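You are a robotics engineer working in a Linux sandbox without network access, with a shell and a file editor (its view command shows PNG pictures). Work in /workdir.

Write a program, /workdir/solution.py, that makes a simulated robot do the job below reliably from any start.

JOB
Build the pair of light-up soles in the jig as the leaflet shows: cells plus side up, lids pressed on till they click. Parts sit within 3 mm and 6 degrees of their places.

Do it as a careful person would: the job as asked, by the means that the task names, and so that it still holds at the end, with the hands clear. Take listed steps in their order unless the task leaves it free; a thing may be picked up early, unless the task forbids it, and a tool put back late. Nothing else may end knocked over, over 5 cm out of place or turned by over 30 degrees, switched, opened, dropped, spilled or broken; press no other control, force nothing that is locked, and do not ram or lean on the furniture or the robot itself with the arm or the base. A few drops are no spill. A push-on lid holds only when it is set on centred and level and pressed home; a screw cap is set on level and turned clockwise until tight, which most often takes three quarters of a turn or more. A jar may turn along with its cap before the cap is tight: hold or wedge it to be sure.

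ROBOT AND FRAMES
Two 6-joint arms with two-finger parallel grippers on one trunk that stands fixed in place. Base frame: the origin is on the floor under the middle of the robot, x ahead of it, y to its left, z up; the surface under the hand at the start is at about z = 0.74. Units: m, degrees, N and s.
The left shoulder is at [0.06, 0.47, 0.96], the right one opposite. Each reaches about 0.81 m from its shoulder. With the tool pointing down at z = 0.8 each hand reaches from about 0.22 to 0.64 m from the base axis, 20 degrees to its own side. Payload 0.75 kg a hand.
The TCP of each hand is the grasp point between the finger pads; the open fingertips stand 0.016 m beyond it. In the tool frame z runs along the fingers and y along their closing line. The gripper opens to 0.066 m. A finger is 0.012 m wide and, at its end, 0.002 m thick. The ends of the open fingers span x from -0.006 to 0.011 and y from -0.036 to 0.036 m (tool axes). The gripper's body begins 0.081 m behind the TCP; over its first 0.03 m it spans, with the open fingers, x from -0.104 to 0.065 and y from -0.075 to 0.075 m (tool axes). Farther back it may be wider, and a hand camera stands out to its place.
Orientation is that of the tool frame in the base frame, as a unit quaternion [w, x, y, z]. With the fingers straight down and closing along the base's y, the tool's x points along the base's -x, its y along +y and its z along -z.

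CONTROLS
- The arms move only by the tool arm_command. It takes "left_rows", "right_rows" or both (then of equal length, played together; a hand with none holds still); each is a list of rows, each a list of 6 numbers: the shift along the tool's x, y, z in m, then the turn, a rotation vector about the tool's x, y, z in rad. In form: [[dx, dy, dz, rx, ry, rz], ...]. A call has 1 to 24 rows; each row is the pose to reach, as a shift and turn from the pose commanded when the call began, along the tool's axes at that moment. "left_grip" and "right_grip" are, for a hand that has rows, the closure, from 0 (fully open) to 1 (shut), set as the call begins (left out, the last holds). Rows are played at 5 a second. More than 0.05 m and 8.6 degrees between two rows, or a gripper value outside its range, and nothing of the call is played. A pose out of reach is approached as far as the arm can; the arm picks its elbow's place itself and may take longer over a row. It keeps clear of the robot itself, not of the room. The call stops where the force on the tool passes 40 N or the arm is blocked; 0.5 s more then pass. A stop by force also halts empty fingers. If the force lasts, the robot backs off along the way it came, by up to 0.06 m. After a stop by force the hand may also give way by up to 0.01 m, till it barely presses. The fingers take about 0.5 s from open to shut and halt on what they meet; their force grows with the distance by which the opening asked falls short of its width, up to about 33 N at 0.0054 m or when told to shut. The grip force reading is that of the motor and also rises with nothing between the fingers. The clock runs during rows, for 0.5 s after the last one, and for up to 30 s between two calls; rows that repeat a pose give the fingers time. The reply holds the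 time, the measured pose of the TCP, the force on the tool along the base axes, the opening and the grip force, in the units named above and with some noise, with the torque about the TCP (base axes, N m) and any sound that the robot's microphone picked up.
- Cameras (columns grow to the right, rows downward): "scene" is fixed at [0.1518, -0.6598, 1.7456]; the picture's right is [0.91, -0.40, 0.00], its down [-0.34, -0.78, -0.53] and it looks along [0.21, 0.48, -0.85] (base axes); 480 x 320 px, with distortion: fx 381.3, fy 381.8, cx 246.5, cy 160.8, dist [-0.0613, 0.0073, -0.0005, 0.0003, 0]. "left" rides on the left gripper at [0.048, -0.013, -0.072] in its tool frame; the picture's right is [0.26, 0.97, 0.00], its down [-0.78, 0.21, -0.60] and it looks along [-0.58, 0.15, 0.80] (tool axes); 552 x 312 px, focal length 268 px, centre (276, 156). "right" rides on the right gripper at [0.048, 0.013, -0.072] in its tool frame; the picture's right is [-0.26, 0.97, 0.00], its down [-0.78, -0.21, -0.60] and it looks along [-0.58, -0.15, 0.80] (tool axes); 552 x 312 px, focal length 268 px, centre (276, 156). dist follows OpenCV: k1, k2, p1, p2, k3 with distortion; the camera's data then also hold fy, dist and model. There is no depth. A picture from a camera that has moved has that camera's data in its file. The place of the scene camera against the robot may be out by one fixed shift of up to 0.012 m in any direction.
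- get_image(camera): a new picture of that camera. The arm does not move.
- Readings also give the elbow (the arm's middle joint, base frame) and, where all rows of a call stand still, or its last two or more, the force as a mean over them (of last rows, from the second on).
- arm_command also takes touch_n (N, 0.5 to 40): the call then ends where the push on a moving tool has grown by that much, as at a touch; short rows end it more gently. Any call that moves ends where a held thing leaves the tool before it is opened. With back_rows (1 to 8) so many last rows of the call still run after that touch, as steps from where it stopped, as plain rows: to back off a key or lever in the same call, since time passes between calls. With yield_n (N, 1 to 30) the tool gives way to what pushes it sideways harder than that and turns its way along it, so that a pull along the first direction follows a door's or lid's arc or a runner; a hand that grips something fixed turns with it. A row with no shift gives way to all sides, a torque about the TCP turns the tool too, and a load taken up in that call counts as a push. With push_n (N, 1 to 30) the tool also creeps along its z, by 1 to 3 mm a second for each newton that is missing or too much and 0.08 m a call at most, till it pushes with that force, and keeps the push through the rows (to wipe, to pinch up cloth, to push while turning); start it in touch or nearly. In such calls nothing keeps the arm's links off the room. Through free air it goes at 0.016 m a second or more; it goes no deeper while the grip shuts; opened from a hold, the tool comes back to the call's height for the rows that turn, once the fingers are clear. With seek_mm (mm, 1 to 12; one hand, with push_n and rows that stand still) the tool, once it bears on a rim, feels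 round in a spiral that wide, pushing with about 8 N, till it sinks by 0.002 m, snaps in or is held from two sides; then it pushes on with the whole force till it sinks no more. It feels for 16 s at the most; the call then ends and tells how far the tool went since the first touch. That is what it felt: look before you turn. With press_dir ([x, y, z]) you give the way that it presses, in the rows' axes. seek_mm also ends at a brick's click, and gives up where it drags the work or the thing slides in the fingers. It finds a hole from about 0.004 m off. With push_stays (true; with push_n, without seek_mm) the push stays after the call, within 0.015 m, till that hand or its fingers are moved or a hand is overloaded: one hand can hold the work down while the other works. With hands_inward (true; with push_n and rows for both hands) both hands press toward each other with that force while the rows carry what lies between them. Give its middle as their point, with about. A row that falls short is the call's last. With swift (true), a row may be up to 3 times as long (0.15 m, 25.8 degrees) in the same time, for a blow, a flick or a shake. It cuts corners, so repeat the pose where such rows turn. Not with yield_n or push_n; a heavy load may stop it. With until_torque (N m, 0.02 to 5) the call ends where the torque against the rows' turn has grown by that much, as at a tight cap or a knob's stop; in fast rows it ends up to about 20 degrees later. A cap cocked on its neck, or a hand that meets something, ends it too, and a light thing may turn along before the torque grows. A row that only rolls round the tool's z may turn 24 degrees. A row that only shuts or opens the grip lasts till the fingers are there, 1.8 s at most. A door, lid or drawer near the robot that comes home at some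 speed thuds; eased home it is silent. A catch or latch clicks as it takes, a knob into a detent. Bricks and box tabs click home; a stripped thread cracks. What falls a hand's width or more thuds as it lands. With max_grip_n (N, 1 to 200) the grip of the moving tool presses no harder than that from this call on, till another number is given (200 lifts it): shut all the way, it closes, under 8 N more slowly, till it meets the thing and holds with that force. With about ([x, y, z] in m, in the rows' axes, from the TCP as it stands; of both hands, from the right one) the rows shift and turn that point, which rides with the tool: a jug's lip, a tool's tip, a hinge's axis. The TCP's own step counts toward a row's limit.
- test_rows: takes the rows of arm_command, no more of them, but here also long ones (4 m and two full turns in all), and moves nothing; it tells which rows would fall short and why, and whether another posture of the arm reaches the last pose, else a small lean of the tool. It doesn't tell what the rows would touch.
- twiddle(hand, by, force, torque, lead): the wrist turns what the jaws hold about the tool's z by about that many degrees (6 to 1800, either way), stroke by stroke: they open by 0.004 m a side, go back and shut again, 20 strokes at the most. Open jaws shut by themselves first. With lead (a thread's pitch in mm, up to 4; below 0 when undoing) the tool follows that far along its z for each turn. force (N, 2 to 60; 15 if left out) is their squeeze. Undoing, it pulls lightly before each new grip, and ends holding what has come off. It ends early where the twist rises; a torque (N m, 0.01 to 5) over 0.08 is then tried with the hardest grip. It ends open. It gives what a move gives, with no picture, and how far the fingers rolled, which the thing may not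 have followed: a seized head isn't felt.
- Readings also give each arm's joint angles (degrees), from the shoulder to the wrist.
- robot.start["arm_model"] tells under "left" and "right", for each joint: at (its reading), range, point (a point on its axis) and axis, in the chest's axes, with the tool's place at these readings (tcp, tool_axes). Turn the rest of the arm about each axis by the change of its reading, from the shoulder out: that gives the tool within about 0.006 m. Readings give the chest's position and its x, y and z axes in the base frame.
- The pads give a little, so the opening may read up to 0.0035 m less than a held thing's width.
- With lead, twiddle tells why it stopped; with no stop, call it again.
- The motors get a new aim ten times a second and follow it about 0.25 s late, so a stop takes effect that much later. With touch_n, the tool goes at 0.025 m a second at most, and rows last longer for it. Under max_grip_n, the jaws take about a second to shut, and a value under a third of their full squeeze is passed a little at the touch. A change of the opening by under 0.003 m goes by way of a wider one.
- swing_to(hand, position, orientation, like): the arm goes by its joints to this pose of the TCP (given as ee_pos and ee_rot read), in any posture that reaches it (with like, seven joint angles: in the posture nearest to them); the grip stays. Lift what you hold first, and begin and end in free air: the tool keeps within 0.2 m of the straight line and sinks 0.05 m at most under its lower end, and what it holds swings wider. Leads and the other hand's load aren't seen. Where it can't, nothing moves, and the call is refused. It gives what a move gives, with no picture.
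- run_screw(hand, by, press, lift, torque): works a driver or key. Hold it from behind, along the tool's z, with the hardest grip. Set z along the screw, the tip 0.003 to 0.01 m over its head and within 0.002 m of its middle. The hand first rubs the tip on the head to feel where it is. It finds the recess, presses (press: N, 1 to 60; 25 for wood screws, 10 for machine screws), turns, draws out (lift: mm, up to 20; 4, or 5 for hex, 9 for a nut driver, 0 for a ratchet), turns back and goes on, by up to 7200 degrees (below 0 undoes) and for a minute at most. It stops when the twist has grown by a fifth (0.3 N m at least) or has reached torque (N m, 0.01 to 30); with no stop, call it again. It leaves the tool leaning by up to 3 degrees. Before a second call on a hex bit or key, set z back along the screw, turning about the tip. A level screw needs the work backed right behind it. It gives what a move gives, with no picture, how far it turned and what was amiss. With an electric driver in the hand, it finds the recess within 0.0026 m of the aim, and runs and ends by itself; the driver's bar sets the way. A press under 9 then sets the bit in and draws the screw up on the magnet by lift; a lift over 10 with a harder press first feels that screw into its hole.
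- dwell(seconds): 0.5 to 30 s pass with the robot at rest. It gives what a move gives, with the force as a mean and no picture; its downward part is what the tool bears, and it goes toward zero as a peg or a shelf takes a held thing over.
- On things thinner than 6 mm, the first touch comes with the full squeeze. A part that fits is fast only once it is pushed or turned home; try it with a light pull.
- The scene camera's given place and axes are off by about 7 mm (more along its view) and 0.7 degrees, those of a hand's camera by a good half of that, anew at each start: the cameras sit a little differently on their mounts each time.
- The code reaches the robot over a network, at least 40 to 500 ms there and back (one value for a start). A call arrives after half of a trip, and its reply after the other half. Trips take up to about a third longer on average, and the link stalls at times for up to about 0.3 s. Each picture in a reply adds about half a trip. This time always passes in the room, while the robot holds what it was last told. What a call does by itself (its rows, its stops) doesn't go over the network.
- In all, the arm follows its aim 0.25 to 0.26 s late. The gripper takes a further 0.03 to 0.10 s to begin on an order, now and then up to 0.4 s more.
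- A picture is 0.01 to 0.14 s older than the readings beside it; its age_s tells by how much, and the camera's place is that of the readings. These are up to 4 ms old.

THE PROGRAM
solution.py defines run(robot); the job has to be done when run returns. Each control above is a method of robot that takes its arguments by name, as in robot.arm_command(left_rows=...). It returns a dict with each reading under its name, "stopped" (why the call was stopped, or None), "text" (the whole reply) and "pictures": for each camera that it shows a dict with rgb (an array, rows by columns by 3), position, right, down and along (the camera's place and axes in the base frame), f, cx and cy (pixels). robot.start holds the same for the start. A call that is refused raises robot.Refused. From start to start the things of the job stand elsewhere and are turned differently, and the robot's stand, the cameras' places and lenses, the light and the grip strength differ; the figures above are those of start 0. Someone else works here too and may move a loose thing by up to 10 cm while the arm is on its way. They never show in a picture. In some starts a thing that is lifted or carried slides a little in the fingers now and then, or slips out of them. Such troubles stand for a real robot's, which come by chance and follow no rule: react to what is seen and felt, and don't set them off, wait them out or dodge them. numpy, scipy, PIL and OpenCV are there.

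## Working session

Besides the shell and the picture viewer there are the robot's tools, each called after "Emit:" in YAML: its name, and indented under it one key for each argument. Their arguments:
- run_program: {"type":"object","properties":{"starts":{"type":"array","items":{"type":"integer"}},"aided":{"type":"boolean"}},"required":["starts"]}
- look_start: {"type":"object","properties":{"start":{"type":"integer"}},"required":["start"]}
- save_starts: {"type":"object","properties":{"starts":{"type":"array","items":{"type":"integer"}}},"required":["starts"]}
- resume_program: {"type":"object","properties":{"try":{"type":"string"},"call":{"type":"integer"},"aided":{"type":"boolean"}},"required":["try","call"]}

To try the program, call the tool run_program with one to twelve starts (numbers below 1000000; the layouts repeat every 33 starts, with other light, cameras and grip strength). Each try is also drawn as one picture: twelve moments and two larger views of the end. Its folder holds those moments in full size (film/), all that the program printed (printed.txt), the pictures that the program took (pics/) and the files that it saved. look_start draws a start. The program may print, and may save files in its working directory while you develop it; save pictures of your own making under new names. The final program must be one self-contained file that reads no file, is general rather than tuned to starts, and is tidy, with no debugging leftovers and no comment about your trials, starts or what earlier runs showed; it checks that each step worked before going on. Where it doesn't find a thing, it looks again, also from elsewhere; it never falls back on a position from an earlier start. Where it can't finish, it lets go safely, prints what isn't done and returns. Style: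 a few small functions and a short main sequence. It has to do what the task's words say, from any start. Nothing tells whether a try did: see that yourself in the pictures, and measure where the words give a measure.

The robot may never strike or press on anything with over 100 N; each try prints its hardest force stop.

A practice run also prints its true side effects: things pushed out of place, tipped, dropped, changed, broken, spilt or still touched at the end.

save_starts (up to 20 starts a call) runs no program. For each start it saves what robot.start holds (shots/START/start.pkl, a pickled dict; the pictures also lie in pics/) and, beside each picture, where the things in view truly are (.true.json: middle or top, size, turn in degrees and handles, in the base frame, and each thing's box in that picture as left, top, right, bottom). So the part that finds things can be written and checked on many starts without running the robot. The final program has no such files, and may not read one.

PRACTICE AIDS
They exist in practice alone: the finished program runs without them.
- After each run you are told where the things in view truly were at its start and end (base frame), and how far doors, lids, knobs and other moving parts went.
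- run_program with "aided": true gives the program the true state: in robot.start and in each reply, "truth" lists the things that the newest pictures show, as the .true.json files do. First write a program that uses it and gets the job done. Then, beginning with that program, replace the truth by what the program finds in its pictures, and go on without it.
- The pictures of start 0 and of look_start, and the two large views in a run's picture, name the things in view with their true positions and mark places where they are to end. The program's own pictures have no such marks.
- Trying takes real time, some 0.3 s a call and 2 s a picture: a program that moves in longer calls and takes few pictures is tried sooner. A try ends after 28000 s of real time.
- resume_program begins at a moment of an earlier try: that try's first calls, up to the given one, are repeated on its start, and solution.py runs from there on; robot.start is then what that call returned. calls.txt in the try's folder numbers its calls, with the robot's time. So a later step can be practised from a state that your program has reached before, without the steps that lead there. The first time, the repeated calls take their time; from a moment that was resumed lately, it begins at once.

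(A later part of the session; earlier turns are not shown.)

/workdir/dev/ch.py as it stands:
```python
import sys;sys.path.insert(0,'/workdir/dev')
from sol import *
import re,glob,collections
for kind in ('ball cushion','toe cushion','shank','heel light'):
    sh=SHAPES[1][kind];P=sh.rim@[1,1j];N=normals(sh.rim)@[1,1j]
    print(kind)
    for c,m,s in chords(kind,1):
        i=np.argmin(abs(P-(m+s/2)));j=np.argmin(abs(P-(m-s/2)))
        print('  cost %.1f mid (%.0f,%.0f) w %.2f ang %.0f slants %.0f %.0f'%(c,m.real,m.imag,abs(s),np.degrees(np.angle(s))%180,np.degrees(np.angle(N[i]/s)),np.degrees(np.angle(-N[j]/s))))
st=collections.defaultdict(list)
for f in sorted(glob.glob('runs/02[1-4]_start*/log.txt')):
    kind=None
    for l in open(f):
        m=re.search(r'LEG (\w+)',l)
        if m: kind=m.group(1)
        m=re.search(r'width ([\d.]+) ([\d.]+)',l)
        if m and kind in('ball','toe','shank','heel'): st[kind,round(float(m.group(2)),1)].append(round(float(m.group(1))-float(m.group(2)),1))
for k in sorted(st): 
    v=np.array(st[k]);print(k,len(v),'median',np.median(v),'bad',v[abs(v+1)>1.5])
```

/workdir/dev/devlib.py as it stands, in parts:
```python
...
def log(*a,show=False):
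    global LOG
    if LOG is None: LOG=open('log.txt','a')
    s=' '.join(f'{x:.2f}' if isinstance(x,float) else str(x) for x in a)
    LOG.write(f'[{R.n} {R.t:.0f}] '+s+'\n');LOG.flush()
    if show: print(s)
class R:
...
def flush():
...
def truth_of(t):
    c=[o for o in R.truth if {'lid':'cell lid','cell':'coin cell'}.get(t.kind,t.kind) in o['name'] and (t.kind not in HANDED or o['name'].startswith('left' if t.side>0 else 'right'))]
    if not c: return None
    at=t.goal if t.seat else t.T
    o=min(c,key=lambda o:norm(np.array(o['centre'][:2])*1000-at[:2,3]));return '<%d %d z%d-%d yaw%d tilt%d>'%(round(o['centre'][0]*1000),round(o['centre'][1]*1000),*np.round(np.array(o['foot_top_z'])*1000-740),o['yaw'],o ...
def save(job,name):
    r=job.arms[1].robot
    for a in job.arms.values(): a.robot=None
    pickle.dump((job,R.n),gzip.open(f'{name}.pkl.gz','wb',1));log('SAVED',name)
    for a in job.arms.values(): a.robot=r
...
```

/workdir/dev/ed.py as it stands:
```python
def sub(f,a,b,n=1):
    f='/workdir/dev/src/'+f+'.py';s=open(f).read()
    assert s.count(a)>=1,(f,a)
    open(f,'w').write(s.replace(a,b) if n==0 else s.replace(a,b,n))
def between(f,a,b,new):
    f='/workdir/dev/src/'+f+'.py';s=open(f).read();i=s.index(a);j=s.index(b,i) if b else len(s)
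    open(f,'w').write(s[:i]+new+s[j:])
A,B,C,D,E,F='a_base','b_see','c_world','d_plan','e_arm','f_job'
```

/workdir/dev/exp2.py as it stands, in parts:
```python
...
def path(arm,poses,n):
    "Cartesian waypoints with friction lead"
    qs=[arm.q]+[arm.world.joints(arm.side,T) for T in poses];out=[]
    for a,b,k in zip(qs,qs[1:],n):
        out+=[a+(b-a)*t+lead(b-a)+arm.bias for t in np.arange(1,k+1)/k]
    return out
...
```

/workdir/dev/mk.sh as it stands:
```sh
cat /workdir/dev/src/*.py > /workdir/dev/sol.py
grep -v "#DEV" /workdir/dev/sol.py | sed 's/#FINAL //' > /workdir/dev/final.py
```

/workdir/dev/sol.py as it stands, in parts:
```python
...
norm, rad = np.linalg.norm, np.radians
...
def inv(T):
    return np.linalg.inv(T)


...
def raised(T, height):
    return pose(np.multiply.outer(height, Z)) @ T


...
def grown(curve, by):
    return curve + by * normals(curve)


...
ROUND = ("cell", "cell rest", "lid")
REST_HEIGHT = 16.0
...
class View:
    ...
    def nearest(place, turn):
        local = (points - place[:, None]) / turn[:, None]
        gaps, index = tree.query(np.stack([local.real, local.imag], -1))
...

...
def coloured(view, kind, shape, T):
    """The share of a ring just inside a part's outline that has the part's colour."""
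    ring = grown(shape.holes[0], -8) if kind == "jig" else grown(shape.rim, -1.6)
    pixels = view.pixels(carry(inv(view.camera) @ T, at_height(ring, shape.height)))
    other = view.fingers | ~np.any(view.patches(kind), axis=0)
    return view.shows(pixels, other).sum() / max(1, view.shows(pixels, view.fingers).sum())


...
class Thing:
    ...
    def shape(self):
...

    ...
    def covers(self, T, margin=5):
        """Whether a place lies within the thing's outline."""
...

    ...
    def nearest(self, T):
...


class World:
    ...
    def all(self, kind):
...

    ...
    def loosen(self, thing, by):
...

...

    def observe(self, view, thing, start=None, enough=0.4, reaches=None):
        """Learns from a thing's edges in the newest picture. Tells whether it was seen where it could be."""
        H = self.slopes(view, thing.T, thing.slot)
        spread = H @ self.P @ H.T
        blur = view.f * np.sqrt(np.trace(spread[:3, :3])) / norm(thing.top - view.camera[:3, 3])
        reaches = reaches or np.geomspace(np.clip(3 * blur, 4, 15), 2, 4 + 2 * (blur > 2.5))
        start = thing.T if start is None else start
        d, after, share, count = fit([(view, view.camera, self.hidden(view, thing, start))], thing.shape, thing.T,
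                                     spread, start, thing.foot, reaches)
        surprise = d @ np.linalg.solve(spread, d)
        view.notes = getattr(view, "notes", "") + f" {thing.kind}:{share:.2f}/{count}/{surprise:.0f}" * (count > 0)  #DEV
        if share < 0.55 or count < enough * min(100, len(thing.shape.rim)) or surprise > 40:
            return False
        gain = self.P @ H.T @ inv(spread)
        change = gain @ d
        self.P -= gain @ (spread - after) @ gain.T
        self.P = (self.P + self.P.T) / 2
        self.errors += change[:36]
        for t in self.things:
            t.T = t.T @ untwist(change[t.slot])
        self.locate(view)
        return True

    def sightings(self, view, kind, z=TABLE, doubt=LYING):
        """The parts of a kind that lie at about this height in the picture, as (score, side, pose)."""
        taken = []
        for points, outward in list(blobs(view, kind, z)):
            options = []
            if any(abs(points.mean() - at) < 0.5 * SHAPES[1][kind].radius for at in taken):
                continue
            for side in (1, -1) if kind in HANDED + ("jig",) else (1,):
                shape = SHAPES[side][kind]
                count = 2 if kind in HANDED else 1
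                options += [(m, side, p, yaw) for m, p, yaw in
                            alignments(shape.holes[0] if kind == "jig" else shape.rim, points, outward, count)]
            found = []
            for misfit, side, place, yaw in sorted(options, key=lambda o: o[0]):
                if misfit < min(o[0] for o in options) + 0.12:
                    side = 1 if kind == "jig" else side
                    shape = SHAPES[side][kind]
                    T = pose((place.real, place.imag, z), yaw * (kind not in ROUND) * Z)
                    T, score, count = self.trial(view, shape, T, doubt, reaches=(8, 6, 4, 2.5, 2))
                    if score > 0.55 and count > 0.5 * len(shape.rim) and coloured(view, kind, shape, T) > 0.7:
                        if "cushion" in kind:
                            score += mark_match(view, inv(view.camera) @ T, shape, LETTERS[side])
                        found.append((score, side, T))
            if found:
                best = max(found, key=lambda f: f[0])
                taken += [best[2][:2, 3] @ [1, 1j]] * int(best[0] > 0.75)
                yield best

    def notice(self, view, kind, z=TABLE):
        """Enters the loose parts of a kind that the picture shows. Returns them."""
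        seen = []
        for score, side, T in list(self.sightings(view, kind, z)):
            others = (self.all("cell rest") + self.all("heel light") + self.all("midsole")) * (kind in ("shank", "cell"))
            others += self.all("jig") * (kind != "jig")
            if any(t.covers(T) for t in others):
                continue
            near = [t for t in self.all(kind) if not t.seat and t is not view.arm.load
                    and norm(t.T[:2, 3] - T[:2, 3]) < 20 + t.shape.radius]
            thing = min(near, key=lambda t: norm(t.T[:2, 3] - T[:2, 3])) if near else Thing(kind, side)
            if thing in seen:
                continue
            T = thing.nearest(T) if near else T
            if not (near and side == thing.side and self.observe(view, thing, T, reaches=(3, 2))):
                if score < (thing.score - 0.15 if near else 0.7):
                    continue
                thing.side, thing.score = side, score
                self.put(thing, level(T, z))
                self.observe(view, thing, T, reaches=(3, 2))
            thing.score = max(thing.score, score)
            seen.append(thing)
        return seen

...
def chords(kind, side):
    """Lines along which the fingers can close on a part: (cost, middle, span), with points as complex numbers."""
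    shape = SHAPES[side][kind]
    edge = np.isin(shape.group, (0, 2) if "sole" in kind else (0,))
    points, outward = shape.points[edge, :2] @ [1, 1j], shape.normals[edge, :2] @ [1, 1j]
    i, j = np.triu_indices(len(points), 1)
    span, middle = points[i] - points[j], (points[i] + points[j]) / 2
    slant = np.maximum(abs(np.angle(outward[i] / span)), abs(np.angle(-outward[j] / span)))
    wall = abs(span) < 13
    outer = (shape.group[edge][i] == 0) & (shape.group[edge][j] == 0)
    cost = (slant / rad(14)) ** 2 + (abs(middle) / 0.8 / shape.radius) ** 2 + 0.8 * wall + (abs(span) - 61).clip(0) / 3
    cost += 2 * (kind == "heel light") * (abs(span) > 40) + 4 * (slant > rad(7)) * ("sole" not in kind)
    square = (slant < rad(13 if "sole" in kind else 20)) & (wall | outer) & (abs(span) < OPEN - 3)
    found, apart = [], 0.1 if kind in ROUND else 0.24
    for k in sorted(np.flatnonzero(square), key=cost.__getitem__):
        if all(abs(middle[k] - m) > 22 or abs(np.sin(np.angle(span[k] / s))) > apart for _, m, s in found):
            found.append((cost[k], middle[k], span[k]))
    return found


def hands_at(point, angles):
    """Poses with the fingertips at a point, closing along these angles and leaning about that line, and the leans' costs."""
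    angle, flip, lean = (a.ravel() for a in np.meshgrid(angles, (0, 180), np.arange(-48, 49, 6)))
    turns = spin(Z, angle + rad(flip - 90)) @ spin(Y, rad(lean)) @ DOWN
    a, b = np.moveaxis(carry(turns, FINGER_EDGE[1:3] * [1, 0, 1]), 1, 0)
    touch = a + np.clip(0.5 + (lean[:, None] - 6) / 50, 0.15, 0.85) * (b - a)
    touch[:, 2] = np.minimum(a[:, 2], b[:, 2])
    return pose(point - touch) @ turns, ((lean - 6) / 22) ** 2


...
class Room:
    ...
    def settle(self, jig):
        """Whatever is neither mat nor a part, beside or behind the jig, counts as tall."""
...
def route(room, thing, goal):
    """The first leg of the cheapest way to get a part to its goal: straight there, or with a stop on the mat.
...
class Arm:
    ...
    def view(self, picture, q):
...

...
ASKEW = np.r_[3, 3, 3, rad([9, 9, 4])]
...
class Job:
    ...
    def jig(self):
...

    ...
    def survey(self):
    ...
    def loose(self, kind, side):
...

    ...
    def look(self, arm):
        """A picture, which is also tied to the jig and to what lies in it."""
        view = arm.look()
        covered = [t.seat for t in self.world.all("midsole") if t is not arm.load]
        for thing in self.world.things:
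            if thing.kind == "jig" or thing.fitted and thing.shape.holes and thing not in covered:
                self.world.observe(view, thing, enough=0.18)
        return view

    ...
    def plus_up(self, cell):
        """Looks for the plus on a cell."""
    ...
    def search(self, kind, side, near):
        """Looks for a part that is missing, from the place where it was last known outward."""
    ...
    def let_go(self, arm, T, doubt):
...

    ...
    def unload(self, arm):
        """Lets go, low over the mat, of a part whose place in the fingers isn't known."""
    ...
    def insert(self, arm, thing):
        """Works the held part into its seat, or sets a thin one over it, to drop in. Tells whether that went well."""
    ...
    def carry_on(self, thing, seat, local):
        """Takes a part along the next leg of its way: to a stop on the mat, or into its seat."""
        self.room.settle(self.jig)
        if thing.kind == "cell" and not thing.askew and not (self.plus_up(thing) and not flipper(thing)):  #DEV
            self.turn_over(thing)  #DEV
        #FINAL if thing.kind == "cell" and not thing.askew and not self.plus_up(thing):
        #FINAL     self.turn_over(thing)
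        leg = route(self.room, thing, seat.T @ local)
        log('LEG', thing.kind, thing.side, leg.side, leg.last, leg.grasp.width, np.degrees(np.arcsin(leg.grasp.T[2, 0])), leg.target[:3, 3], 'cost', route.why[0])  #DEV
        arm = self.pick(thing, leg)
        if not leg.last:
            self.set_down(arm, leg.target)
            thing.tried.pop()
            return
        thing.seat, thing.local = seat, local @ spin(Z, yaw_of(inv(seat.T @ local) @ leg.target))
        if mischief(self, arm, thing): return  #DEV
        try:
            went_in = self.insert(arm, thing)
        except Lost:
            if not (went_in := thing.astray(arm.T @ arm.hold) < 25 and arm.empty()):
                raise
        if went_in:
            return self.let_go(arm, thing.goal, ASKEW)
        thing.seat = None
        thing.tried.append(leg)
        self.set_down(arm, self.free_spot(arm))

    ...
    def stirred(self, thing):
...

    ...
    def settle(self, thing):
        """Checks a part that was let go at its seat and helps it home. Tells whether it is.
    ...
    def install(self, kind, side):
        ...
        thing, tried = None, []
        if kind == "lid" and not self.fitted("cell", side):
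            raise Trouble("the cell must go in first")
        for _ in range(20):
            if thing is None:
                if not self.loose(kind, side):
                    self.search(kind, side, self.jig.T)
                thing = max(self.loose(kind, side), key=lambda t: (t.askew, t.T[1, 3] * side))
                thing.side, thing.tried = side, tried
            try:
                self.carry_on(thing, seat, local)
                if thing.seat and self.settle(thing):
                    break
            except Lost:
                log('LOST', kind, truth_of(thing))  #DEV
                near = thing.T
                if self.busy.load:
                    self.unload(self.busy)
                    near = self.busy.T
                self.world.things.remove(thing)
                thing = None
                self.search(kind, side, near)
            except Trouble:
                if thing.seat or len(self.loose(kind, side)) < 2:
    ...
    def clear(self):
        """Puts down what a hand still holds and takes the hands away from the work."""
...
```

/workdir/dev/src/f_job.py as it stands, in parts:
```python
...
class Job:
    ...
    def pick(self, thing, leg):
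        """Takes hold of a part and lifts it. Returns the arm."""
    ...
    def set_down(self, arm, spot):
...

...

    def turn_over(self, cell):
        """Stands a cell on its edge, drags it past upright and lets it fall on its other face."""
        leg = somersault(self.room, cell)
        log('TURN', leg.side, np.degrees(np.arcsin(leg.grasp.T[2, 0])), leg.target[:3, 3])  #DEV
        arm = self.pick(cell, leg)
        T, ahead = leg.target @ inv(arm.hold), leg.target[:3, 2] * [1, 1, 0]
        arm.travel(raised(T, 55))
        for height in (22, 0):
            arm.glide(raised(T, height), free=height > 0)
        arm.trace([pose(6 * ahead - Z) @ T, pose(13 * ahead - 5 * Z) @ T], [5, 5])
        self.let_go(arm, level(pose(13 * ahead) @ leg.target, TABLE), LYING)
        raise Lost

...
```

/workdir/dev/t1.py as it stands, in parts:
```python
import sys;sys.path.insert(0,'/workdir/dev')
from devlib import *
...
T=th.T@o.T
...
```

```bash
cd /workdir && cp -r dev/src dev/src_024 && cat > /tmp/e1.py <<'E'
import sys;sys.path.insert(0,'/workdir/dev')
from ed import *
# finer grips
sub(D,'''    cost += 2 * (kind == "heel light") * (abs(span) > 40) + 4 * (slant > rad(7)) * ("sole" not in kind)
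''','''    cost += 2 * (kind == "heel light") * (abs(span) > 40) + ("sole" not in kind) * (slant > rad(5)) * (2 + slant / rad(4))
''')
sub(D,'''0.1 if kind in ROUND else 0.24''','''0.24 if "sole" in kind else 0.1''')
sub(D,'''np.arange(-48, 49, 6)))''','''np.r_[-48:-30:3, -30:31:6, 33:49:3]))''')
# colour ring
sub(B,'''    ring = grown(shape.holes[0], -8) if kind == "jig" else grown(shape.rim, -1.6)
''','''    inset = max(1.6, 2.6 * norm((T - view.camera)[:3, 3]) / view.f)
    ring = grown(shape.holes[0], -8) if kind == "jig" else grown(shape.rim, -inset)
''')
sub(C,'''if score < (thing.score - 0.15 if near else 0.7):''','''if score < (thing.score - 0.15 if near else 0.55 if kind == "outsole" else 0.7):''')
# refind
sub(C,'''    def observe(self, view, thing, start=None, enough=0.4, reaches=None):''','''    def observe(self, view, thing, start=None, enough=0.4, reaches=None, least=0.55):''')
sub(C,'''if share < 0.55 or count < enough''','''if share < least or count < enough''')
sub(C,'''    def sightings(self''','''    def find_again(self, view, thing):
        """Looks for a fitted part as far off as its play lets it be pushed."""
        known = self.P.copy()
        self.loosen(thing, 1.5)
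        if not self.observe(view, thing, enough=0.5, least=0.72):
            self.P = known

    def sightings(self''')
sub(F,'''                self.world.observe(view, thing, enough=0.18)
''','''                if not self.world.observe(view, thing, enough=0.18) and thing.fitted:
                    self.world.find_again(view, thing)
''')
sub(F,'''        if went_in:
            return self.let_go(arm, thing.goal, ASKEW)
''','''        if went_in:
            self.let_go(arm, thing.goal, ASKEW)
            return self.stirred(thing)
''')
sub(F,'''                thing.side, thing.tried = side, tried
            try:
                self.carry_on(thing, seat, local)
''','''                thing.side, thing.tried = side, tried
                home = thing.nearest(seat.T @ local)
                if norm((thing.T - home)[:2, 3]) < 7 and thing.T[:3, 0] @ home[:3, 0] > 0.95:
                    thing.seat, thing.local = seat, inv(seat.T) @ home
            try:
                if not thing.seat:
                    self.carry_on(thing, seat, local)
''')
E
python3 /tmp/e1.py && sh dev/mk.sh && python3 dev/ch.py | head -62 && python3 dev/t1.py | head -14
```

```text
ball cushion
  cost 0.0 mid (-0,0) w 52.01 ang 172 slants 1 1
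  cost 0.0 mid (0,-0) w 26.36 ang 104 slants -1 -2
  cost 0.1 mid (-0,2) w 52.16 ang 179 slants -2 -5
  cost 3.5 mid (0,-0) w 26.46 ang 97 slants 5 5
  cost 4.1 mid (0,0) w 60.09 ang 34 slants 7 -1
  cost 4.3 mid (6,1) w 26.63 ang 110 slants -8 -8
  cost 4.6 mid (0,5) w 52.82 ang 5 slants -9 -8
  cost 4.7 mid (-16,-4) w 26.47 ang 110 slants -7 -8
  cost 5.7 mid (0,-0) w 26.90 ang 91 slants 12 11
  cost 6.0 mid (0,5) w 53.86 ang 11 slants -13 -12
  cost 6.5 mid (6,1) w 27.20 ang 116 slants -14 -14
  cost 6.9 mid (-19,-5) w 26.41 ang 116 slants 11 -13
  cost 7.3 mid (-0,5) w 55.28 ang 17 slants -16 -13
  cost 7.9 mid (-22,-5) w 26.55 ang 91 slants 15 -4
  cost 8.1 mid (2,0) w 27.68 ang 85 slants 18 17
  cost 8.4 mid (-22,-5) w 26.19 ang 97 slants 17 1
  cost 8.4 mid (-0,0) w 51.80 ang 166 slants -19 -7
  cost 8.6 mid (0,3) w 56.95 ang 23 slants -19 -12
  cost 8.8 mid (-20,-4) w 27.34 ang 85 slants 18 2
  cost 9.0 mid (4,1) w 28.07 ang 122 slants -20 -20
  cost 9.5 mid (-17,-4) w 27.27 ang 122 slants 5 -20
  cost 9.8 mid (22,5) w 26.75 ang 91 slants 2 20
toe cushion
  cost 0.0 mid (3,2) w 29.86 ang 104 slants 2 -2
  cost 0.1 mid (-2,-5) w 49.00 ang 25 slants 4 -1
  cost 3.7 mid (-0,-9) w 49.65 ang 12 slants -4 -5
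  cost 3.7 mid (-1,-8) w 49.41 ang 19 slants 4 6
  cost 3.8 mid (-4,-2) w 48.36 ang 35 slants 6 6
  cost 3.9 mid (2,2) w 30.10 ang 95 slants 6 7
  cost 4.4 mid (6,3) w 30.12 ang 110 slants -8 -7
  cost 6.8 mid (1,2) w 30.87 ang 87 slants 10 15
  cost 6.9 mid (7,3) w 30.95 ang 118 slants -12 -15
  cost 7.0 mid (-6,-0) w 47.37 ang 42 slants 15 -1
  cost 8.4 mid (4,-1) w 41.95 ang 165 slants -9 -18
  cost 8.7 mid (6,2) w 39.32 ang 153 slants -19 -18
  cost 8.9 mid (2,-3) w 43.86 ang 172 slants -17 -20
shank
  cost 0.0 mid (0,0) w 39.80 ang 90 slants 0 0
  cost 0.0 mid (0,-0) w 16.01 ang 3 slants -3 -3
  cost 3.8 mid (3,0) w 40.04 ang 96 slants -6 -0
  cost 3.8 mid (3,-0) w 40.05 ang 84 slants -0 6
  cost 4.2 mid (0,0) w 41.07 ang 106 slants -3 8
  cost 4.3 mid (0,-0) w 41.06 ang 74 slants -8 2
  cost 4.4 mid (0,-0) w 16.16 ang 172 slants 8 8
  cost 6.2 mid (0,-0) w 16.44 ang 13 slants -13 -13
  cost 8.4 mid (0,-0) w 16.87 ang 162 slants 18 18
heel light
  cost 0.0 mid (1,0) w 36.90 ang 90 slants -0 -0
  cost 0.0 mid (0,1) w 30.90 ang 0 slants -0 -0
  cost 2.0 mid (-0,-0) w 44.71 ang 128 slants -1 -1
  cost 2.0 mid (0,-0) w 44.70 ang 52 slants 2 2
  cost 4.0 mid (-0,0) w 37.16 ang 83 slants 7 7
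  cost 4.0 mid (-0,0) w 37.18 ang 97 slants -7 -7
  cost 4.4 mid (0,-0) w 31.21 ang 172 slants 8 8
  cost 4.5 mid (0,-0) w 31.24 ang 8 slants -8 -8
  cost 6.4 mid (1,0) w 37.97 ang 76 slants 14 14
  cost 6.5 mid (-1,0) w 38.01 ang 104 slants -14 -14
  cost 7.4 mid (0,1) w 32.17 ang 164 slants 16 16
  cost 7.5 mid (0,1) w 32.22 ang 16 slants -16 -16
  cost 9.0 mid (-7,0) w 38.35 ang 70 slants 20 -16
  cost 9.1 mid (7,0) w 38.36 ang 110 slants -20 17
[678.7 130.4 740. ] 71.9885197797653
1 26.19 []
1 26.36 []
1 26.41 []
1 26.46 []
1 26.47 []
1 26.55 []
1 26.63 []
1 26.75 []
1 26.9 []
1 27.2 []
1 27.27 []
1 27.34 []
1 27.68 []
```

```bash
cd /workdir && cat > /tmp/e2.py <<'E'
import sys;sys.path.insert(0,'/workdir/dev')
from ed import *
sub(D,'''rad(13 if "sole" in kind else 20)''','''rad(13 if "sole" in kind else 16.5)''')
between(F,'''    def turn_over(self, cell):''','''        leg = somersault''','''    def put_on_rest(self, cell):
        """Takes a cell toward a free rest, where slanting fingers can reach round it. Tells whether it could."""
        free = [rest for rest in self.world.all("cell rest") if not any(rest.covers(t.T) for t in self.world.all("cell") if t is not cell)]
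        for rest in sorted(free, key=lambda rest: norm(rest.top - cell.top)):
            with suppress(Trouble):
                leg = route(self.room, cell, raised(rest.T, REST_HEIGHT))
                log('LEG rest', leg.side, leg.last, np.degrees(np.arcsin(leg.grasp.T[2, 0])), leg.target[:3, 3])  #DEV
                self.set_down(self.pick(cell, leg), leg.target, rest if leg.last else None)
                cell.tried.pop()
                return True
        return False

    def turn_over(self, cell):
        """Stands a cell on its edge, drags it past upright and lets it fall on its other face."""
        if cell.T[2, 3] < TABLE + 5 and self.put_on_rest(cell):
            return
''')
E
python3 /tmp/e2.py; grep -n "def set_down" -A8 dev/src/f_job.py; python3 dev/t1.py | grep -v '\[\]' | head
```

```text
268:    def set_down(self, arm, spot):
269-        arm.travel(raised(spot, 55) @ inv(arm.hold))
270-        for height in (22, -1):
271-            self.look(arm)
272-            tips = carry(spot @ inv(arm.hold), skin(arm.width))[:, 2].min()
273-            arm.glide(raised(spot, max(height, TABLE - tips)) @ inv(arm.hold), free=height > 0)
274-        self.let_go(arm, level(arm.T @ arm.hold, spot[2, 3]), np.r_[2, 2, LYING[2:5], 0.06])
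275-
276-    def free_spot(self, arm):
[678.7 130.4 740. ] 71.9885197797653
1 52.16 [(-36, np.float64(3.8), np.float64(4.4))]
1 52.82 [(-36, np.float64(8.2), np.float64(2.8)), (-33, np.float64(7.7), np.float64(4.4))]
1 53.86 [(-36, np.float64(9.7), np.float64(2.7)), (-33, np.float64(9.2), np.float64(3.9))]
1 55.28 [(-45, np.float64(12.7), np.float64(2.4)), (-42, np.float64(12.1), np.float64(0.5)), (-39, np.float64(11.5), np.float64(0.7)), (-36, np.float64(11.0), np.float64(1.3)), (-33, np.float64(10.5), np.float64(4.7))]
1 56.95 [(-45, np.float64(14.0), np.float64(2.5)), (-42, np.float64(13.4), np.float64(0.6)), (-39, np.float64(12.8), np.float64(1.0)), (-36, np.float64(12.3), np.float64(2.4))]
1 60.09 [(-48, np.float64(10.2), np.float64(4.1)), (-45, np.float64(9.5), np.float64(1.9)), (-42, np.float64(8.9), np.float64(2.5))]
33 [-33.  73.  30.  20.  51. 153.] -3.4 [3.6] [-0.6]
36 [-33.  70.  38.  24.  44. 149.] -0.3 [3.6] [-7.9]
39 [-34.  68.  44.  29.  38. 143.] 1.8 [3.6] [-15.2]
```

```bash
cd /workdir && cat > /tmp/e3.py <<'E'
import sys;sys.path.insert(0,'/workdir/dev')
from ed import *
between(F,'''    def put_on_rest(self, cell):''','''    def turn_over''','''    def put_on_rest(self, cell):
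        """Takes a cell toward a free rest, where slanting fingers can reach round it. Tells whether it could."""
        others = [t for t in self.world.all("cell") if t is not cell]
        for rest in sorted(self.world.all("cell rest"), key=lambda rest: norm(rest.top - cell.top)):
            with suppress(Trouble):
                if not any(rest.covers(t.T) for t in others):
                    leg = route(self.room, cell, raised(rest.T, REST_HEIGHT))
                    log('LEG rest', leg.side, leg.last, np.degrees(np.arcsin(leg.grasp.T[2, 0])), leg.target[:3, 3])  #DEV
                    self.set_down(self.pick(cell, leg), leg.target)
                    cell.tried.pop()
                    return True
        return False

''')
sub(F,'''            self.turn_over(thing)  #DEV''','''            return self.turn_over(thing)  #DEV''')
sub(F,'''        #FINAL     self.turn_over(thing)''','''        #FINAL     return self.turn_over(thing)''')
sub(F,'''            if thing.kind == "jig" or thing.fitted and''','''            if thing.kind in ("jig", "cell rest") or thing.fitted and''')
E
python3 /tmp/e3.py; sh dev/mk.sh
cat > dev/exp4.py <<'E'
"""Flip test: each cell is turned plus side down and up again."""
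from devlib import *
import traceback
def main(robot):
    job=Job(R(robot));job.survey();save(job,'survey');done=[]
    for side in(1,-1):
        thing,tried,down,turns=None,[],False,0
        try:
            for _ in range(12):
                if thing is None:
                    thing=max([t for t in job.loose('cell',side) if t not in done],key=lambda t:(t.askew,t.T[1,3]*side));thing.tried=tried
                try:
                    job.room.settle(job.jig)
                    if thing.askew:
                        leg=route(job.room,thing,job.jig.T);log('LEG askew');job.set_down(job.pick(thing,leg),leg.target);continue
                    plus=job.plus_up(thing);down|=not plus
                    if plus and down: done.append(thing);break
                    turns+=1;job.turn_over(thing)
                except Lost:
                    log('LOST cell',truth_of(thing));near=thing.T
                    if job.busy.load: job.unload(job.busy);near=job.busy.T
                    job.world.things.remove(thing);thing=None;job.search('cell',side,near)
            log('FLIP',side,'steps',turns,'ok' if thing in done else 'FAILED',show=True)
        except Trouble as e: log('TROUBLE',side,e,show=True)
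        except Exception: log('CRASH',traceback.format_exc()[-700:],show=True)
        flush()
    job.clear()
E
cat > solution.py <<'E'
import sys; sys.path.insert(0,'/workdir/dev')
from exp4 import *
def run(robot): main(robot)
E
grep -n "def main\|import" dev/fake.py | head; python3 -c "
import sys; sys.path.insert(0,'/workdir/dev'); import exp4"
```

```text
2:import sys;sys.path.insert(0,'/workdir/dev')
3:from devlib import *
```

Emit:
run_program:
  starts: [58,59,60,61,62,63,64,65]
  aided: true

```text
start 58: the program ran to its end; ended at 351 s after 180 calls; force stops 0; side effects: none; picture: runs/025_start58/film.png
truly, at the start (base frame, m): left outsole middle [0.511, 0.259, 0.747], turned -90.0 degrees; left midsole middle [0.494, -0.226, 0.749], turned -93.0 degrees; left ball cushion middle [0.318, 0.145, 0.744], turned 145.0 degrees; left toe cushion middle [0.303, 0.03, 0.744], turned -132.0 degrees; shank middle [0.391, 0.385, 0.744], turned 2.0 degrees; heel light middle [0.364, 0.214, 0.748], turned -163.0 degrees; right outsole middle [0.524, -0.111, 0.747], turned -87.0 degrees; right midsole middle [0.533, 0.369, 0.749], turned -82.0 degrees; right ball cushion middle [0.39, -0.319, 0.744], turned 140.0 degrees; right toe cushion middle [0.32, 0.363, 0.744], turned 170.0 degrees; shank middle [0.325, -0.079, 0.744], turned 114.0 degrees; heel light middle [0.349, -0.235, 0.748], turned -42.0 degrees; coin cell middle [0.47, -0.364, 0.758], turned -110.0 degrees; cell lid middle [0.64, 0.27, 0.745], turned -178.0 degrees; cell lid middle [0.289, -0.309, 0.745], turned -171.0 degrees
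truly, at the end (base frame, m): left outsole middle [0.511, 0.259, 0.747], turned -90.0 degrees; left midsole middle [0.494, -0.226, 0.749], turned -93.0 degrees; left ball cushion middle [0.318, 0.145, 0.744], turned 145.0 degrees; left toe cushion middle [0.303, 0.03, 0.744], turned -132.0 degrees; shank middle [0.391, 0.385, 0.744], turned 2.0 degrees; heel light middle [0.364, 0.214, 0.748], turned -163.0 degrees; coin cell middle [0.309, -0.189, 0.742], turned -70.0 degrees; right outsole middle [0.524, -0.111, 0.747], turned -87.0 degrees; right midsole middle [0.533, 0.369, 0.749], turned -82.0 degrees; right ball cushion middle [0.39, -0.319, 0.744], turned 140.0 degrees; right toe cushion middle [0.32, 0.363, 0.744], turned 170.0 degrees; shank middle [0.325, -0.079, 0.744], turned 114.0 degrees; heel light middle [0.349, -0.235, 0.748], turned -42.0 degrees; coin cell middle [0.47, -0.364, 0.758], turned -110.0 degrees; cell lid middle [0.64, 0.27, 0.745], turned -178.0 degrees; cell lid middle [0.289, -0.309, 0.745], turned -171.0 degrees
TROUBLE 1 the cell is out of reach
TROUBLE -1 the cell is out of reach

start 59: the program ran to its end; ended at 1024 s after 545 calls; force stops 0; side effects: none; picture: runs/025_start59/film.png
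truly, at the start (base frame, m): left outsole middle [0.406, 0.163, 0.747], turned -89.0 degrees; left midsole middle [0.478, -0.31, 0.749], turned -157.0 degrees; left toe cushion middle [0.357, -0.476, 0.744], turned -87.0 degrees; shank middle [0.582, 0.173, 0.744], turned 167.0 degrees; heel light middle [0.677, 0.384, 0.748], turned -78.0 degrees; coin cell middle [0.445, 0.412, 0.758], turned -120.0 degrees; right outsole middle [0.535, -0.522, 0.747], turned -71.0 degrees; right midsole middle [0.416, 0.295, 0.749], turned -114.0 degrees; right ball cushion middle [0.304, -0.333, 0.744], turned 95.0 degrees; right toe cushion middle [0.279, -0.071, 0.744], turned 163.0 degrees; shank middle [0.259, -0.238, 0.744], turned -76.0 degrees; heel light middle [0.357, -0.194, 0.748], turned -173.0 degrees; coin cell middle [0.626, -0.392, 0.758], turned -116.0 degrees; cell lid middle [0.555, 0.284, 0.745], turned 134.0 degrees; cell lid middle [0.585, -0.082, 0.745], turned 46.0 degrees; cell rest middle [0.445, 0.412, 0.748], turned -120.0 degrees
truly, at the end (base frame, m): left outsole middle [0.406, 0.163, 0.747], turned -89.0 degrees; left midsole middle [0.478, -0.31, 0.749], turned -157.0 degrees; left ball cushion middle [0.257, 0.082, 0.744], turned 49.0 degrees; left toe cushion middle [0.357, -0.476, 0.744], turned -87.0 degrees; shank middle [0.582, 0.173, 0.744], turned 167.0 degrees; heel light middle [0.677, 0.384, 0.748], turned -78.0 degrees; right outsole middle [0.535, -0.522, 0.747], turned -71.0 degrees; right midsole middle [0.416, 0.295, 0.749], turned -114.0 degrees; right ball cushion middle [0.304, -0.333, 0.744], turned 95.0 degrees; right toe cushion middle [0.279, -0.071, 0.744], turned 163.0 degrees; shank middle [0.259, -0.238,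 0.744], turned -76.0 degrees; heel light middle [0.357, -0.194, 0.748], turned -173.0 degrees; coin cell middle [0.625, -0.388, 0.758], turned 82.0 degrees; cell lid middle [0.555, 0.284, 0.745], turned 134.0 degrees; cell lid middle [0.585, -0.082, 0.745], turned 46.0 degrees; cell rest middle [0.627, -0.392, 0.748], turned -116.0 degrees
TROUBLE 1 no cell is to be found
CRASH Traceback (most recent call last):
  File "/workdir/dev/exp4.py", line 11, in main
    thing=max([t for t in job.loose('cell',side) if t not in done],key=lambda t:(t.askew,t.T[1,3]*side));thing.tried=tried
ValueError: max() iterable argument is empty

start 60: the program ran to its end; ended at 753 s after 364 calls; force stops 0; side effects: none; picture: runs/025_start60/film.png
truly, at the start (base frame, m): left outsole middle [0.51, 0.165, 0.747], turned -88.0 degrees; left midsole middle [0.363, -0.485, 0.749], turned 141.0 degrees; left ball cushion middle [0.323, 0.179, 0.744], turned -51.0 degrees; left toe cushion middle [0.325, 0.067, 0.744], turned 39.0 degrees; shank middle [0.333, 0.372, 0.744], turned -117.0 degrees; heel light middle [0.62, 0.422, 0.748], turned 142.0 degrees; coin cell middle [0.551, 0.409, 0.758], turned -66.0 degrees; right outsole middle [0.521, -0.242, 0.747], turned 59.0 degrees; right midsole middle [0.49, 0.28, 0.749], turned -90.0 degrees; right ball cushion middle [0.358, -0.183, 0.744], turned 88.0 degrees; right toe cushion middle [0.332, 0.269, 0.744], turned 180.0 degrees; shank middle [0.673, -0.29, 0.744], turned 1.0 degrees; heel light middle [0.5, -0.408, 0.748], turned 113.0 degrees; coin cell middle [0.571, -0.372, 0.758], turned -55.0 degrees; cell lid middle [0.711, 0.341, 0.745], turned 74.0 degrees; cell lid middle [0.635, -0.468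, 0.745], turned 144.0 degrees
truly, at the end (base frame, m): left outsole middle [0.51, 0.165, 0.747], turned -88.0 degrees; left midsole middle [0.363, -0.485, 0.749], turned 141.0 degrees; left ball cushion middle [0.323, 0.179, 0.744], turned -51.0 degrees; left toe cushion middle [0.325, 0.067, 0.744], turned 39.0 degrees; shank middle [0.333, 0.372, 0.744], turned -117.0 degrees; heel light middle [0.62, 0.422, 0.748], turned 142.0 degrees; coin cell middle [0.608, 0.412, 0.759], turned 95.0 degrees; right outsole middle [0.521, -0.242, 0.747], turned 59.0 degrees; right midsole middle [0.49, 0.28, 0.749], turned -90.0 degrees; right ball cushion middle [0.358, -0.183, 0.744], turned 88.0 degrees; shank middle [0.673, -0.29, 0.744], turned 1.0 degrees; heel light middle [0.5, -0.408, 0.748], turned 113.0 degrees; coin cell middle [0.571, -0.372, 0.758], turned -55.0 degrees; cell lid middle [0.711, 0.341, 0.745], turned 74.0 degrees; cell lid middle [0.635, -0.468, 0.745], turned 144.0 degrees; cell rest middle [0.551, 0.409, 0.748], turned -66.0 degrees
FLIP 1 steps 3 ok
CRASH Traceback (most recent call last):
  File "/workdir/dev/exp4.py", line 11, in main
    thing=max([t for t in job.loose('cell',side) if t not in done],key=lambda t:(t.askew,t.T[1,3]*side));thing.tried=tried
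ValueError: max() iterable argument is empty

start 61: the program ran to its end; ended at 818 s after 451 calls; force stops 0; side effects: none; picture: runs/025_start61/film.png
truly, at the start (base frame, m): left outsole middle [0.451, 0.355, 0.747], turned -120.0 degrees; left midsole middle [0.378, -0.195, 0.749], turned -94.0 degrees; left ball cushion middle [0.268, 0.308, 0.744], turned 58.0 degrees; left toe cushion middle [0.235, -0.16, 0.744], turned -124.0 degrees; shank middle [0.591, 0.319, 0.744], turned 151.0 degrees; heel light middle [0.535, 0.611, 0.748], turned -85.0 degrees; coin cell middle [0.607, 0.49, 0.758], turned -97.0 degrees; right outsole middle [0.447, -0.081, 0.747], turned -86.0 degrees; right midsole middle [0.384, 0.57, 0.749], turned -143.0 degrees; right ball cushion middle [0.267, 0.0, 0.744], turned 72.0 degrees; right toe cushion middle [0.256, 0.508, 0.744], turned -103.0 degrees; shank middle [0.272, -0.084, 0.744], turned -16.0 degrees; heel light middle [0.525, -0.178, 0.748], turned 82.0 degrees; coin cell middle [0.628, -0.253, 0.758], turned -102.0 degrees; cell lid middle [0.247, 0.431, 0.745], turned 176.0 degrees; cell lid middle [0.593, -0.042, 0.745], turned -78.0 degrees
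truly, at the end (base frame, m): left outsole middle [0.451, 0.355, 0.747], turned -120.0 degrees; left midsole middle [0.378, -0.195, 0.749], turned -94.0 degrees; left ball cushion middle [0.268, 0.308, 0.744], turned 58.0 degrees; left toe cushion middle [0.235, -0.16, 0.744], turned -124.0 degrees; shank middle [0.591, 0.319, 0.744], turned 151.0 degrees; heel light middle [0.535, 0.611, 0.748], turned -85.0 degrees; coin cell middle [0.527, 0.442, 0.742], turned 87.0 degrees; right outsole middle [0.447, -0.081, 0.747], turned -86.0 degrees; right midsole middle [0.384, 0.57, 0.749], turned -143.0 degrees; right ball cushion middle [0.267, 0.0, 0.744], turned 72.0 degrees; right toe cushion middle [0.256, 0.508, 0.744], turned -103.0 degrees; shank middle [0.272, -0.084, 0.744], turned -16.0 degrees; heel light middle [0.525, -0.178, 0.748], turned 82.0 degrees; coin cell middle [0.401, -0.402, 0.742], turned 41.0 degrees; cell lid middle [0.247, 0.431, 0.745], turned 176.0 degrees; cell lid middle [0.593, -0.042, 0.745], turned -78.0 degrees
FLIP 1 steps 3 ok
FLIP -1 steps 3 ok

start 62: the program ran to its end; ended at 934 s after 502 calls; force stops 0; side effects: none; picture: runs/025_start62/film.png
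truly, at the start (base frame, m): left outsole middle [0.247, 0.325, 0.747], turned -11.0 degrees; left midsole middle [0.559, -0.234, 0.749], turned 99.0 degrees; left ball cushion middle [0.347, 0.459, 0.744], turned 106.0 degrees; left toe cushion middle [0.377, -0.295, 0.744], turned -115.0 degrees; shank middle [0.371, 0.584, 0.744], turned 26.0 degrees; heel light middle [0.463, 0.489, 0.748], turned -122.0 degrees; right outsole middle [0.516, -0.1, 0.747], turned -104.0 degrees; right midsole middle [0.474, 0.327, 0.749], turned -78.0 degrees; right ball cushion middle [0.276, -0.087, 0.744], turned 78.0 degrees; right toe cushion middle [0.239, 0.04, 0.744], turned 166.0 degrees; shank middle [0.386, -0.209, 0.744], turned -32.0 degrees; heel light middle [0.493, -0.41, 0.748], turned -61.0 degrees; coin cell middle [0.556, -0.341, 0.758], turned -121.0 degrees; cell lid middle [0.595, 0.553, 0.745], turned -160.0 degrees; cell lid middle [0.333, -0.109, 0.745], turned -70.0 degrees; cell rest middle [0.556, -0.341, 0.748], turned -121.0 degrees
truly, at the end (base frame, m): left outsole middle [0.247, 0.325, 0.747], turned -11.0 degrees; left midsole middle [0.559, -0.234, 0.749], turned 99.0 degrees; left ball cushion middle [0.347, 0.459, 0.744], turned 106.0 degrees; left toe cushion middle [0.377, -0.295, 0.744], turned -115.0 degrees; shank middle [0.371, 0.584, 0.744], turned 26.0 degrees; heel light middle [0.463, 0.489, 0.748], turned -122.0 degrees; coin cell middle [0.263, 0.179, 0.742], turned 114.0 degrees; right outsole middle [0.516, -0.1, 0.747], turned -104.0 degrees; right midsole middle [0.474, 0.327, 0.749], turned -78.0 degrees; right ball cushion middle [0.276, -0.087, 0.744], turned 78.0 degrees; right toe cushion middle [0.239, 0.04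, 0.744], turned 166.0 degrees; shank middle [0.386, -0.209, 0.744], turned -32.0 degrees; heel light middle [0.492, -0.406, 0.748], turned -62.0 degrees; coin cell middle [0.505, -0.414, 0.759], turned 84.0 degrees; cell lid middle [0.595, 0.553, 0.745], turned -160.0 degrees; cell lid middle [0.333, -0.109, 0.745], turned -70.0 degrees
FLIP 1 steps 3 ok
TROUBLE -1 the cell is out of reach

start 63: the program ran to its end; ended at 721 s after 363 calls; force stops 0; side effects: none; picture: runs/025_start63/film.png
truly, at the start (base frame, m): left outsole middle [0.399, 0.263, 0.747], turned -108.0 degrees; left midsole middle [0.478, -0.295, 0.749], turned -95.0 degrees; left ball cushion middle [0.231, 0.363, 0.744], turned -77.0 degrees; left toe cushion middle [0.318, -0.163, 0.744], turned 8.0 degrees; shank middle [0.393, 0.369, 0.744], turned 143.0 degrees; heel light middle [0.612, 0.396, 0.748], turned 11.0 degrees; right outsole middle [0.468, -0.167, 0.747], turned -92.0 degrees; right midsole middle [0.345, 0.481, 0.749], turned 75.0 degrees; right ball cushion middle [0.322, -0.351, 0.744], turned 169.0 degrees; right toe cushion middle [0.237, 0.252, 0.744], turned 99.0 degrees; shank middle [0.283, -0.047, 0.744], turned 171.0 degrees; heel light middle [0.524, -0.45, 0.748], turned 50.0 degrees; coin cell middle [0.618, -0.236, 0.758], turned -119.0 degrees; cell lid middle [0.569, 0.287, 0.745], turned 63.0 degrees; cell lid middle [0.689, -0.311, 0.745], turned 167.0 degrees; cell rest middle [0.618, -0.236, 0.748], turned -119.0 degrees
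truly, at the end (base frame, m): left outsole middle [0.399, 0.263, 0.747], turned -108.0 degrees; left midsole middle [0.478, -0.295, 0.749], turned -95.0 degrees; left ball cushion middle [0.231, 0.363, 0.744], turned -77.0 degrees; left toe cushion middle [0.318, -0.163, 0.744], turned 8.0 degrees; shank middle [0.393, 0.369, 0.744], turned 143.0 degrees; heel light middle [0.612, 0.396, 0.748], turned 11.0 degrees; coin cell middle [0.265, 0.124, 0.742], turned 19.0 degrees; right outsole middle [0.468, -0.167, 0.747], turned -92.0 degrees; right midsole middle [0.345, 0.481, 0.749], turned 75.0 degrees; right ball cushion middle [0.322, -0.351, 0.744], turned 169.0 degrees; right toe cushion middle [0.237, 0.252, 0.744], turned 99.0 degrees; shank middle [0.283, -0.047, 0.744], turned 171.0 degrees; heel light middle [0.524, -0.45, 0.748], turned 50.0 degrees; coin cell middle [0.239, -0.196, 0.742], turned -163.0 degrees; cell lid middle [0.569, 0.287, 0.745], turned 63.0 degrees; cell lid middle [0.689, -0.311, 0.745], turned 167.0 degrees
FLIP 1 steps 3 ok
FLIP -1 steps 3 ok

start 64: the program ran to its end; ended at 805 s after 365 calls; force stops 0; side effects: none; picture: runs/025_start64/film.png
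truly, at the start (base frame, m): left outsole middle [0.572, 0.253, 0.747], turned -101.0 degrees; left midsole middle [0.433, -0.218, 0.749], turned -88.0 degrees; left ball cushion middle [0.401, -0.084, 0.744], turned 90.0 degrees; left toe cushion middle [0.291, -0.19, 0.744], turned 110.0 degrees; shank middle [0.314, 0.127, 0.744], turned 155.0 degrees; heel light middle [0.543, 0.504, 0.748], turned -29.0 degrees; right outsole middle [0.65, -0.053, 0.747], turned -180.0 degrees; right midsole middle [0.496, 0.37, 0.749], turned -87.0 degrees; right ball cushion middle [0.294, -0.096, 0.744], turned 49.0 degrees; right toe cushion middle [0.284, 0.339, 0.744], turned 95.0 degrees; shank middle [0.32, -0.012, 0.744], turned 167.0 degrees; heel light middle [0.39, -0.44, 0.748], turned -82.0 degrees; coin cell middle [0.538, -0.302, 0.758], turned -69.0 degrees; cell lid middle [0.325, 0.429, 0.745], turned 88.0 degrees; cell lid middle [0.685, -0.282, 0.745], turned 157.0 degrees; cell rest middle [0.538, -0.302, 0.748], turned -69.0 degrees
truly, at the end (base frame, m): left outsole middle [0.572, 0.253, 0.747], turned -101.0 degrees; left midsole middle [0.433, -0.218, 0.749], turned -88.0 degrees; left ball cushion middle [0.401, -0.084, 0.744], turned 90.0 degrees; left toe cushion middle [0.291, -0.19, 0.744], turned 110.0 degrees; shank middle [0.314, 0.127, 0.744], turned 155.0 degrees; heel light middle [0.543, 0.504, 0.748], turned -29.0 degrees; coin cell middle [0.334, 0.267, 0.742], turned 101.0 degrees; right outsole middle [0.65, -0.053, 0.747], turned -180.0 degrees; right midsole middle [0.496, 0.37, 0.749], turned -87.0 degrees; right ball cushion middle [0.294, -0.096, 0.744], turned 49.0 degrees; right toe cushion middle [0.284, 0.339, 0.744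], turned 95.0 degrees; shank middle [0.32, -0.012, 0.744], turned 167.0 degrees; heel light middle [0.39, -0.44, 0.748], turned -82.0 degrees; coin cell middle [0.406, -0.331, 0.742], turned 19.0 degrees; cell lid middle [0.325, 0.429, 0.745], turned 88.0 degrees; cell rest middle [0.538, -0.302, 0.748], turned -69.0 degrees
FLIP 1 steps 3 ok
FLIP -1 steps 3 ok

start 65: the program ran to its end; ended at 1064 s after 648 calls; force stops 0; side effects: none; picture: runs/025_start65/film.png
truly, at the start (base frame, m): left outsole middle [0.562, 0.158, 0.747], turned -91.0 degrees; left midsole middle [0.434, -0.35, 0.749], turned -87.0 degrees; left ball cushion middle [0.33, 0.138, 0.744], turned 52.0 degrees; left toe cushion middle [0.37, -0.462, 0.744], turned 47.0 degrees; shank middle [0.381, 0.238, 0.744], turned 48.0 degrees; heel light middle [0.682, 0.379, 0.748], turned -125.0 degrees; coin cell middle [0.593, 0.405, 0.758], turned -95.0 degrees; right outsole middle [0.561, -0.204, 0.747], turned -75.0 degrees; right midsole middle [0.394, 0.329, 0.749], turned -99.0 degrees; right ball cushion middle [0.345, -0.232, 0.744], turned -50.0 degrees; right toe cushion middle [0.515, 0.461, 0.744], turned -127.0 degrees; shank middle [0.284, -0.085, 0.744], turned -45.0 degrees; heel light middle [0.506, -0.485, 0.748], turned 146.0 degrees; coin cell middle [0.629, -0.449, 0.758], turned -65.0 degrees; cell lid middle [0.536, 0.337, 0.745], turned -12.0 degrees; cell lid middle [0.294, -0.155, 0.745], turned -29.0 degrees
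truly, at the end (base frame, m): left outsole middle [0.562, 0.158, 0.747], turned -91.0 degrees; left midsole middle [0.434, -0.35, 0.749], turned -87.0 degrees; left toe cushion middle [0.37, -0.462, 0.744], turned 47.0 degrees; heel light middle [0.682, 0.379, 0.748], turned -125.0 degrees; coin cell middle [0.424, 0.443, 0.742], turned 51.0 degrees; right outsole middle [0.561, -0.204, 0.747], turned -75.0 degrees; right midsole middle [0.394, 0.329, 0.749], turned -99.0 degrees; right ball cushion middle [0.345, -0.232, 0.744], turned -50.0 degrees; right toe cushion middle [0.515, 0.461, 0.744], turned -127.0 degrees; heel light middle [0.506, -0.485, 0.748], turned 146.0 degrees; coin cell middle [0.629, -0.448, 0.758], turned 28.0 degrees; cell lid middle [0.536, 0.337, 0.745], turned -12.0 degrees; cell rest middle [0.593, 0.405, 0.748], turned -95.0 degrees; cell rest middle [0.629, -0.449, 0.748], turned -65.0 degrees
FLIP 1 steps 5 ok
FLIP -1 steps 2 FAILED
```

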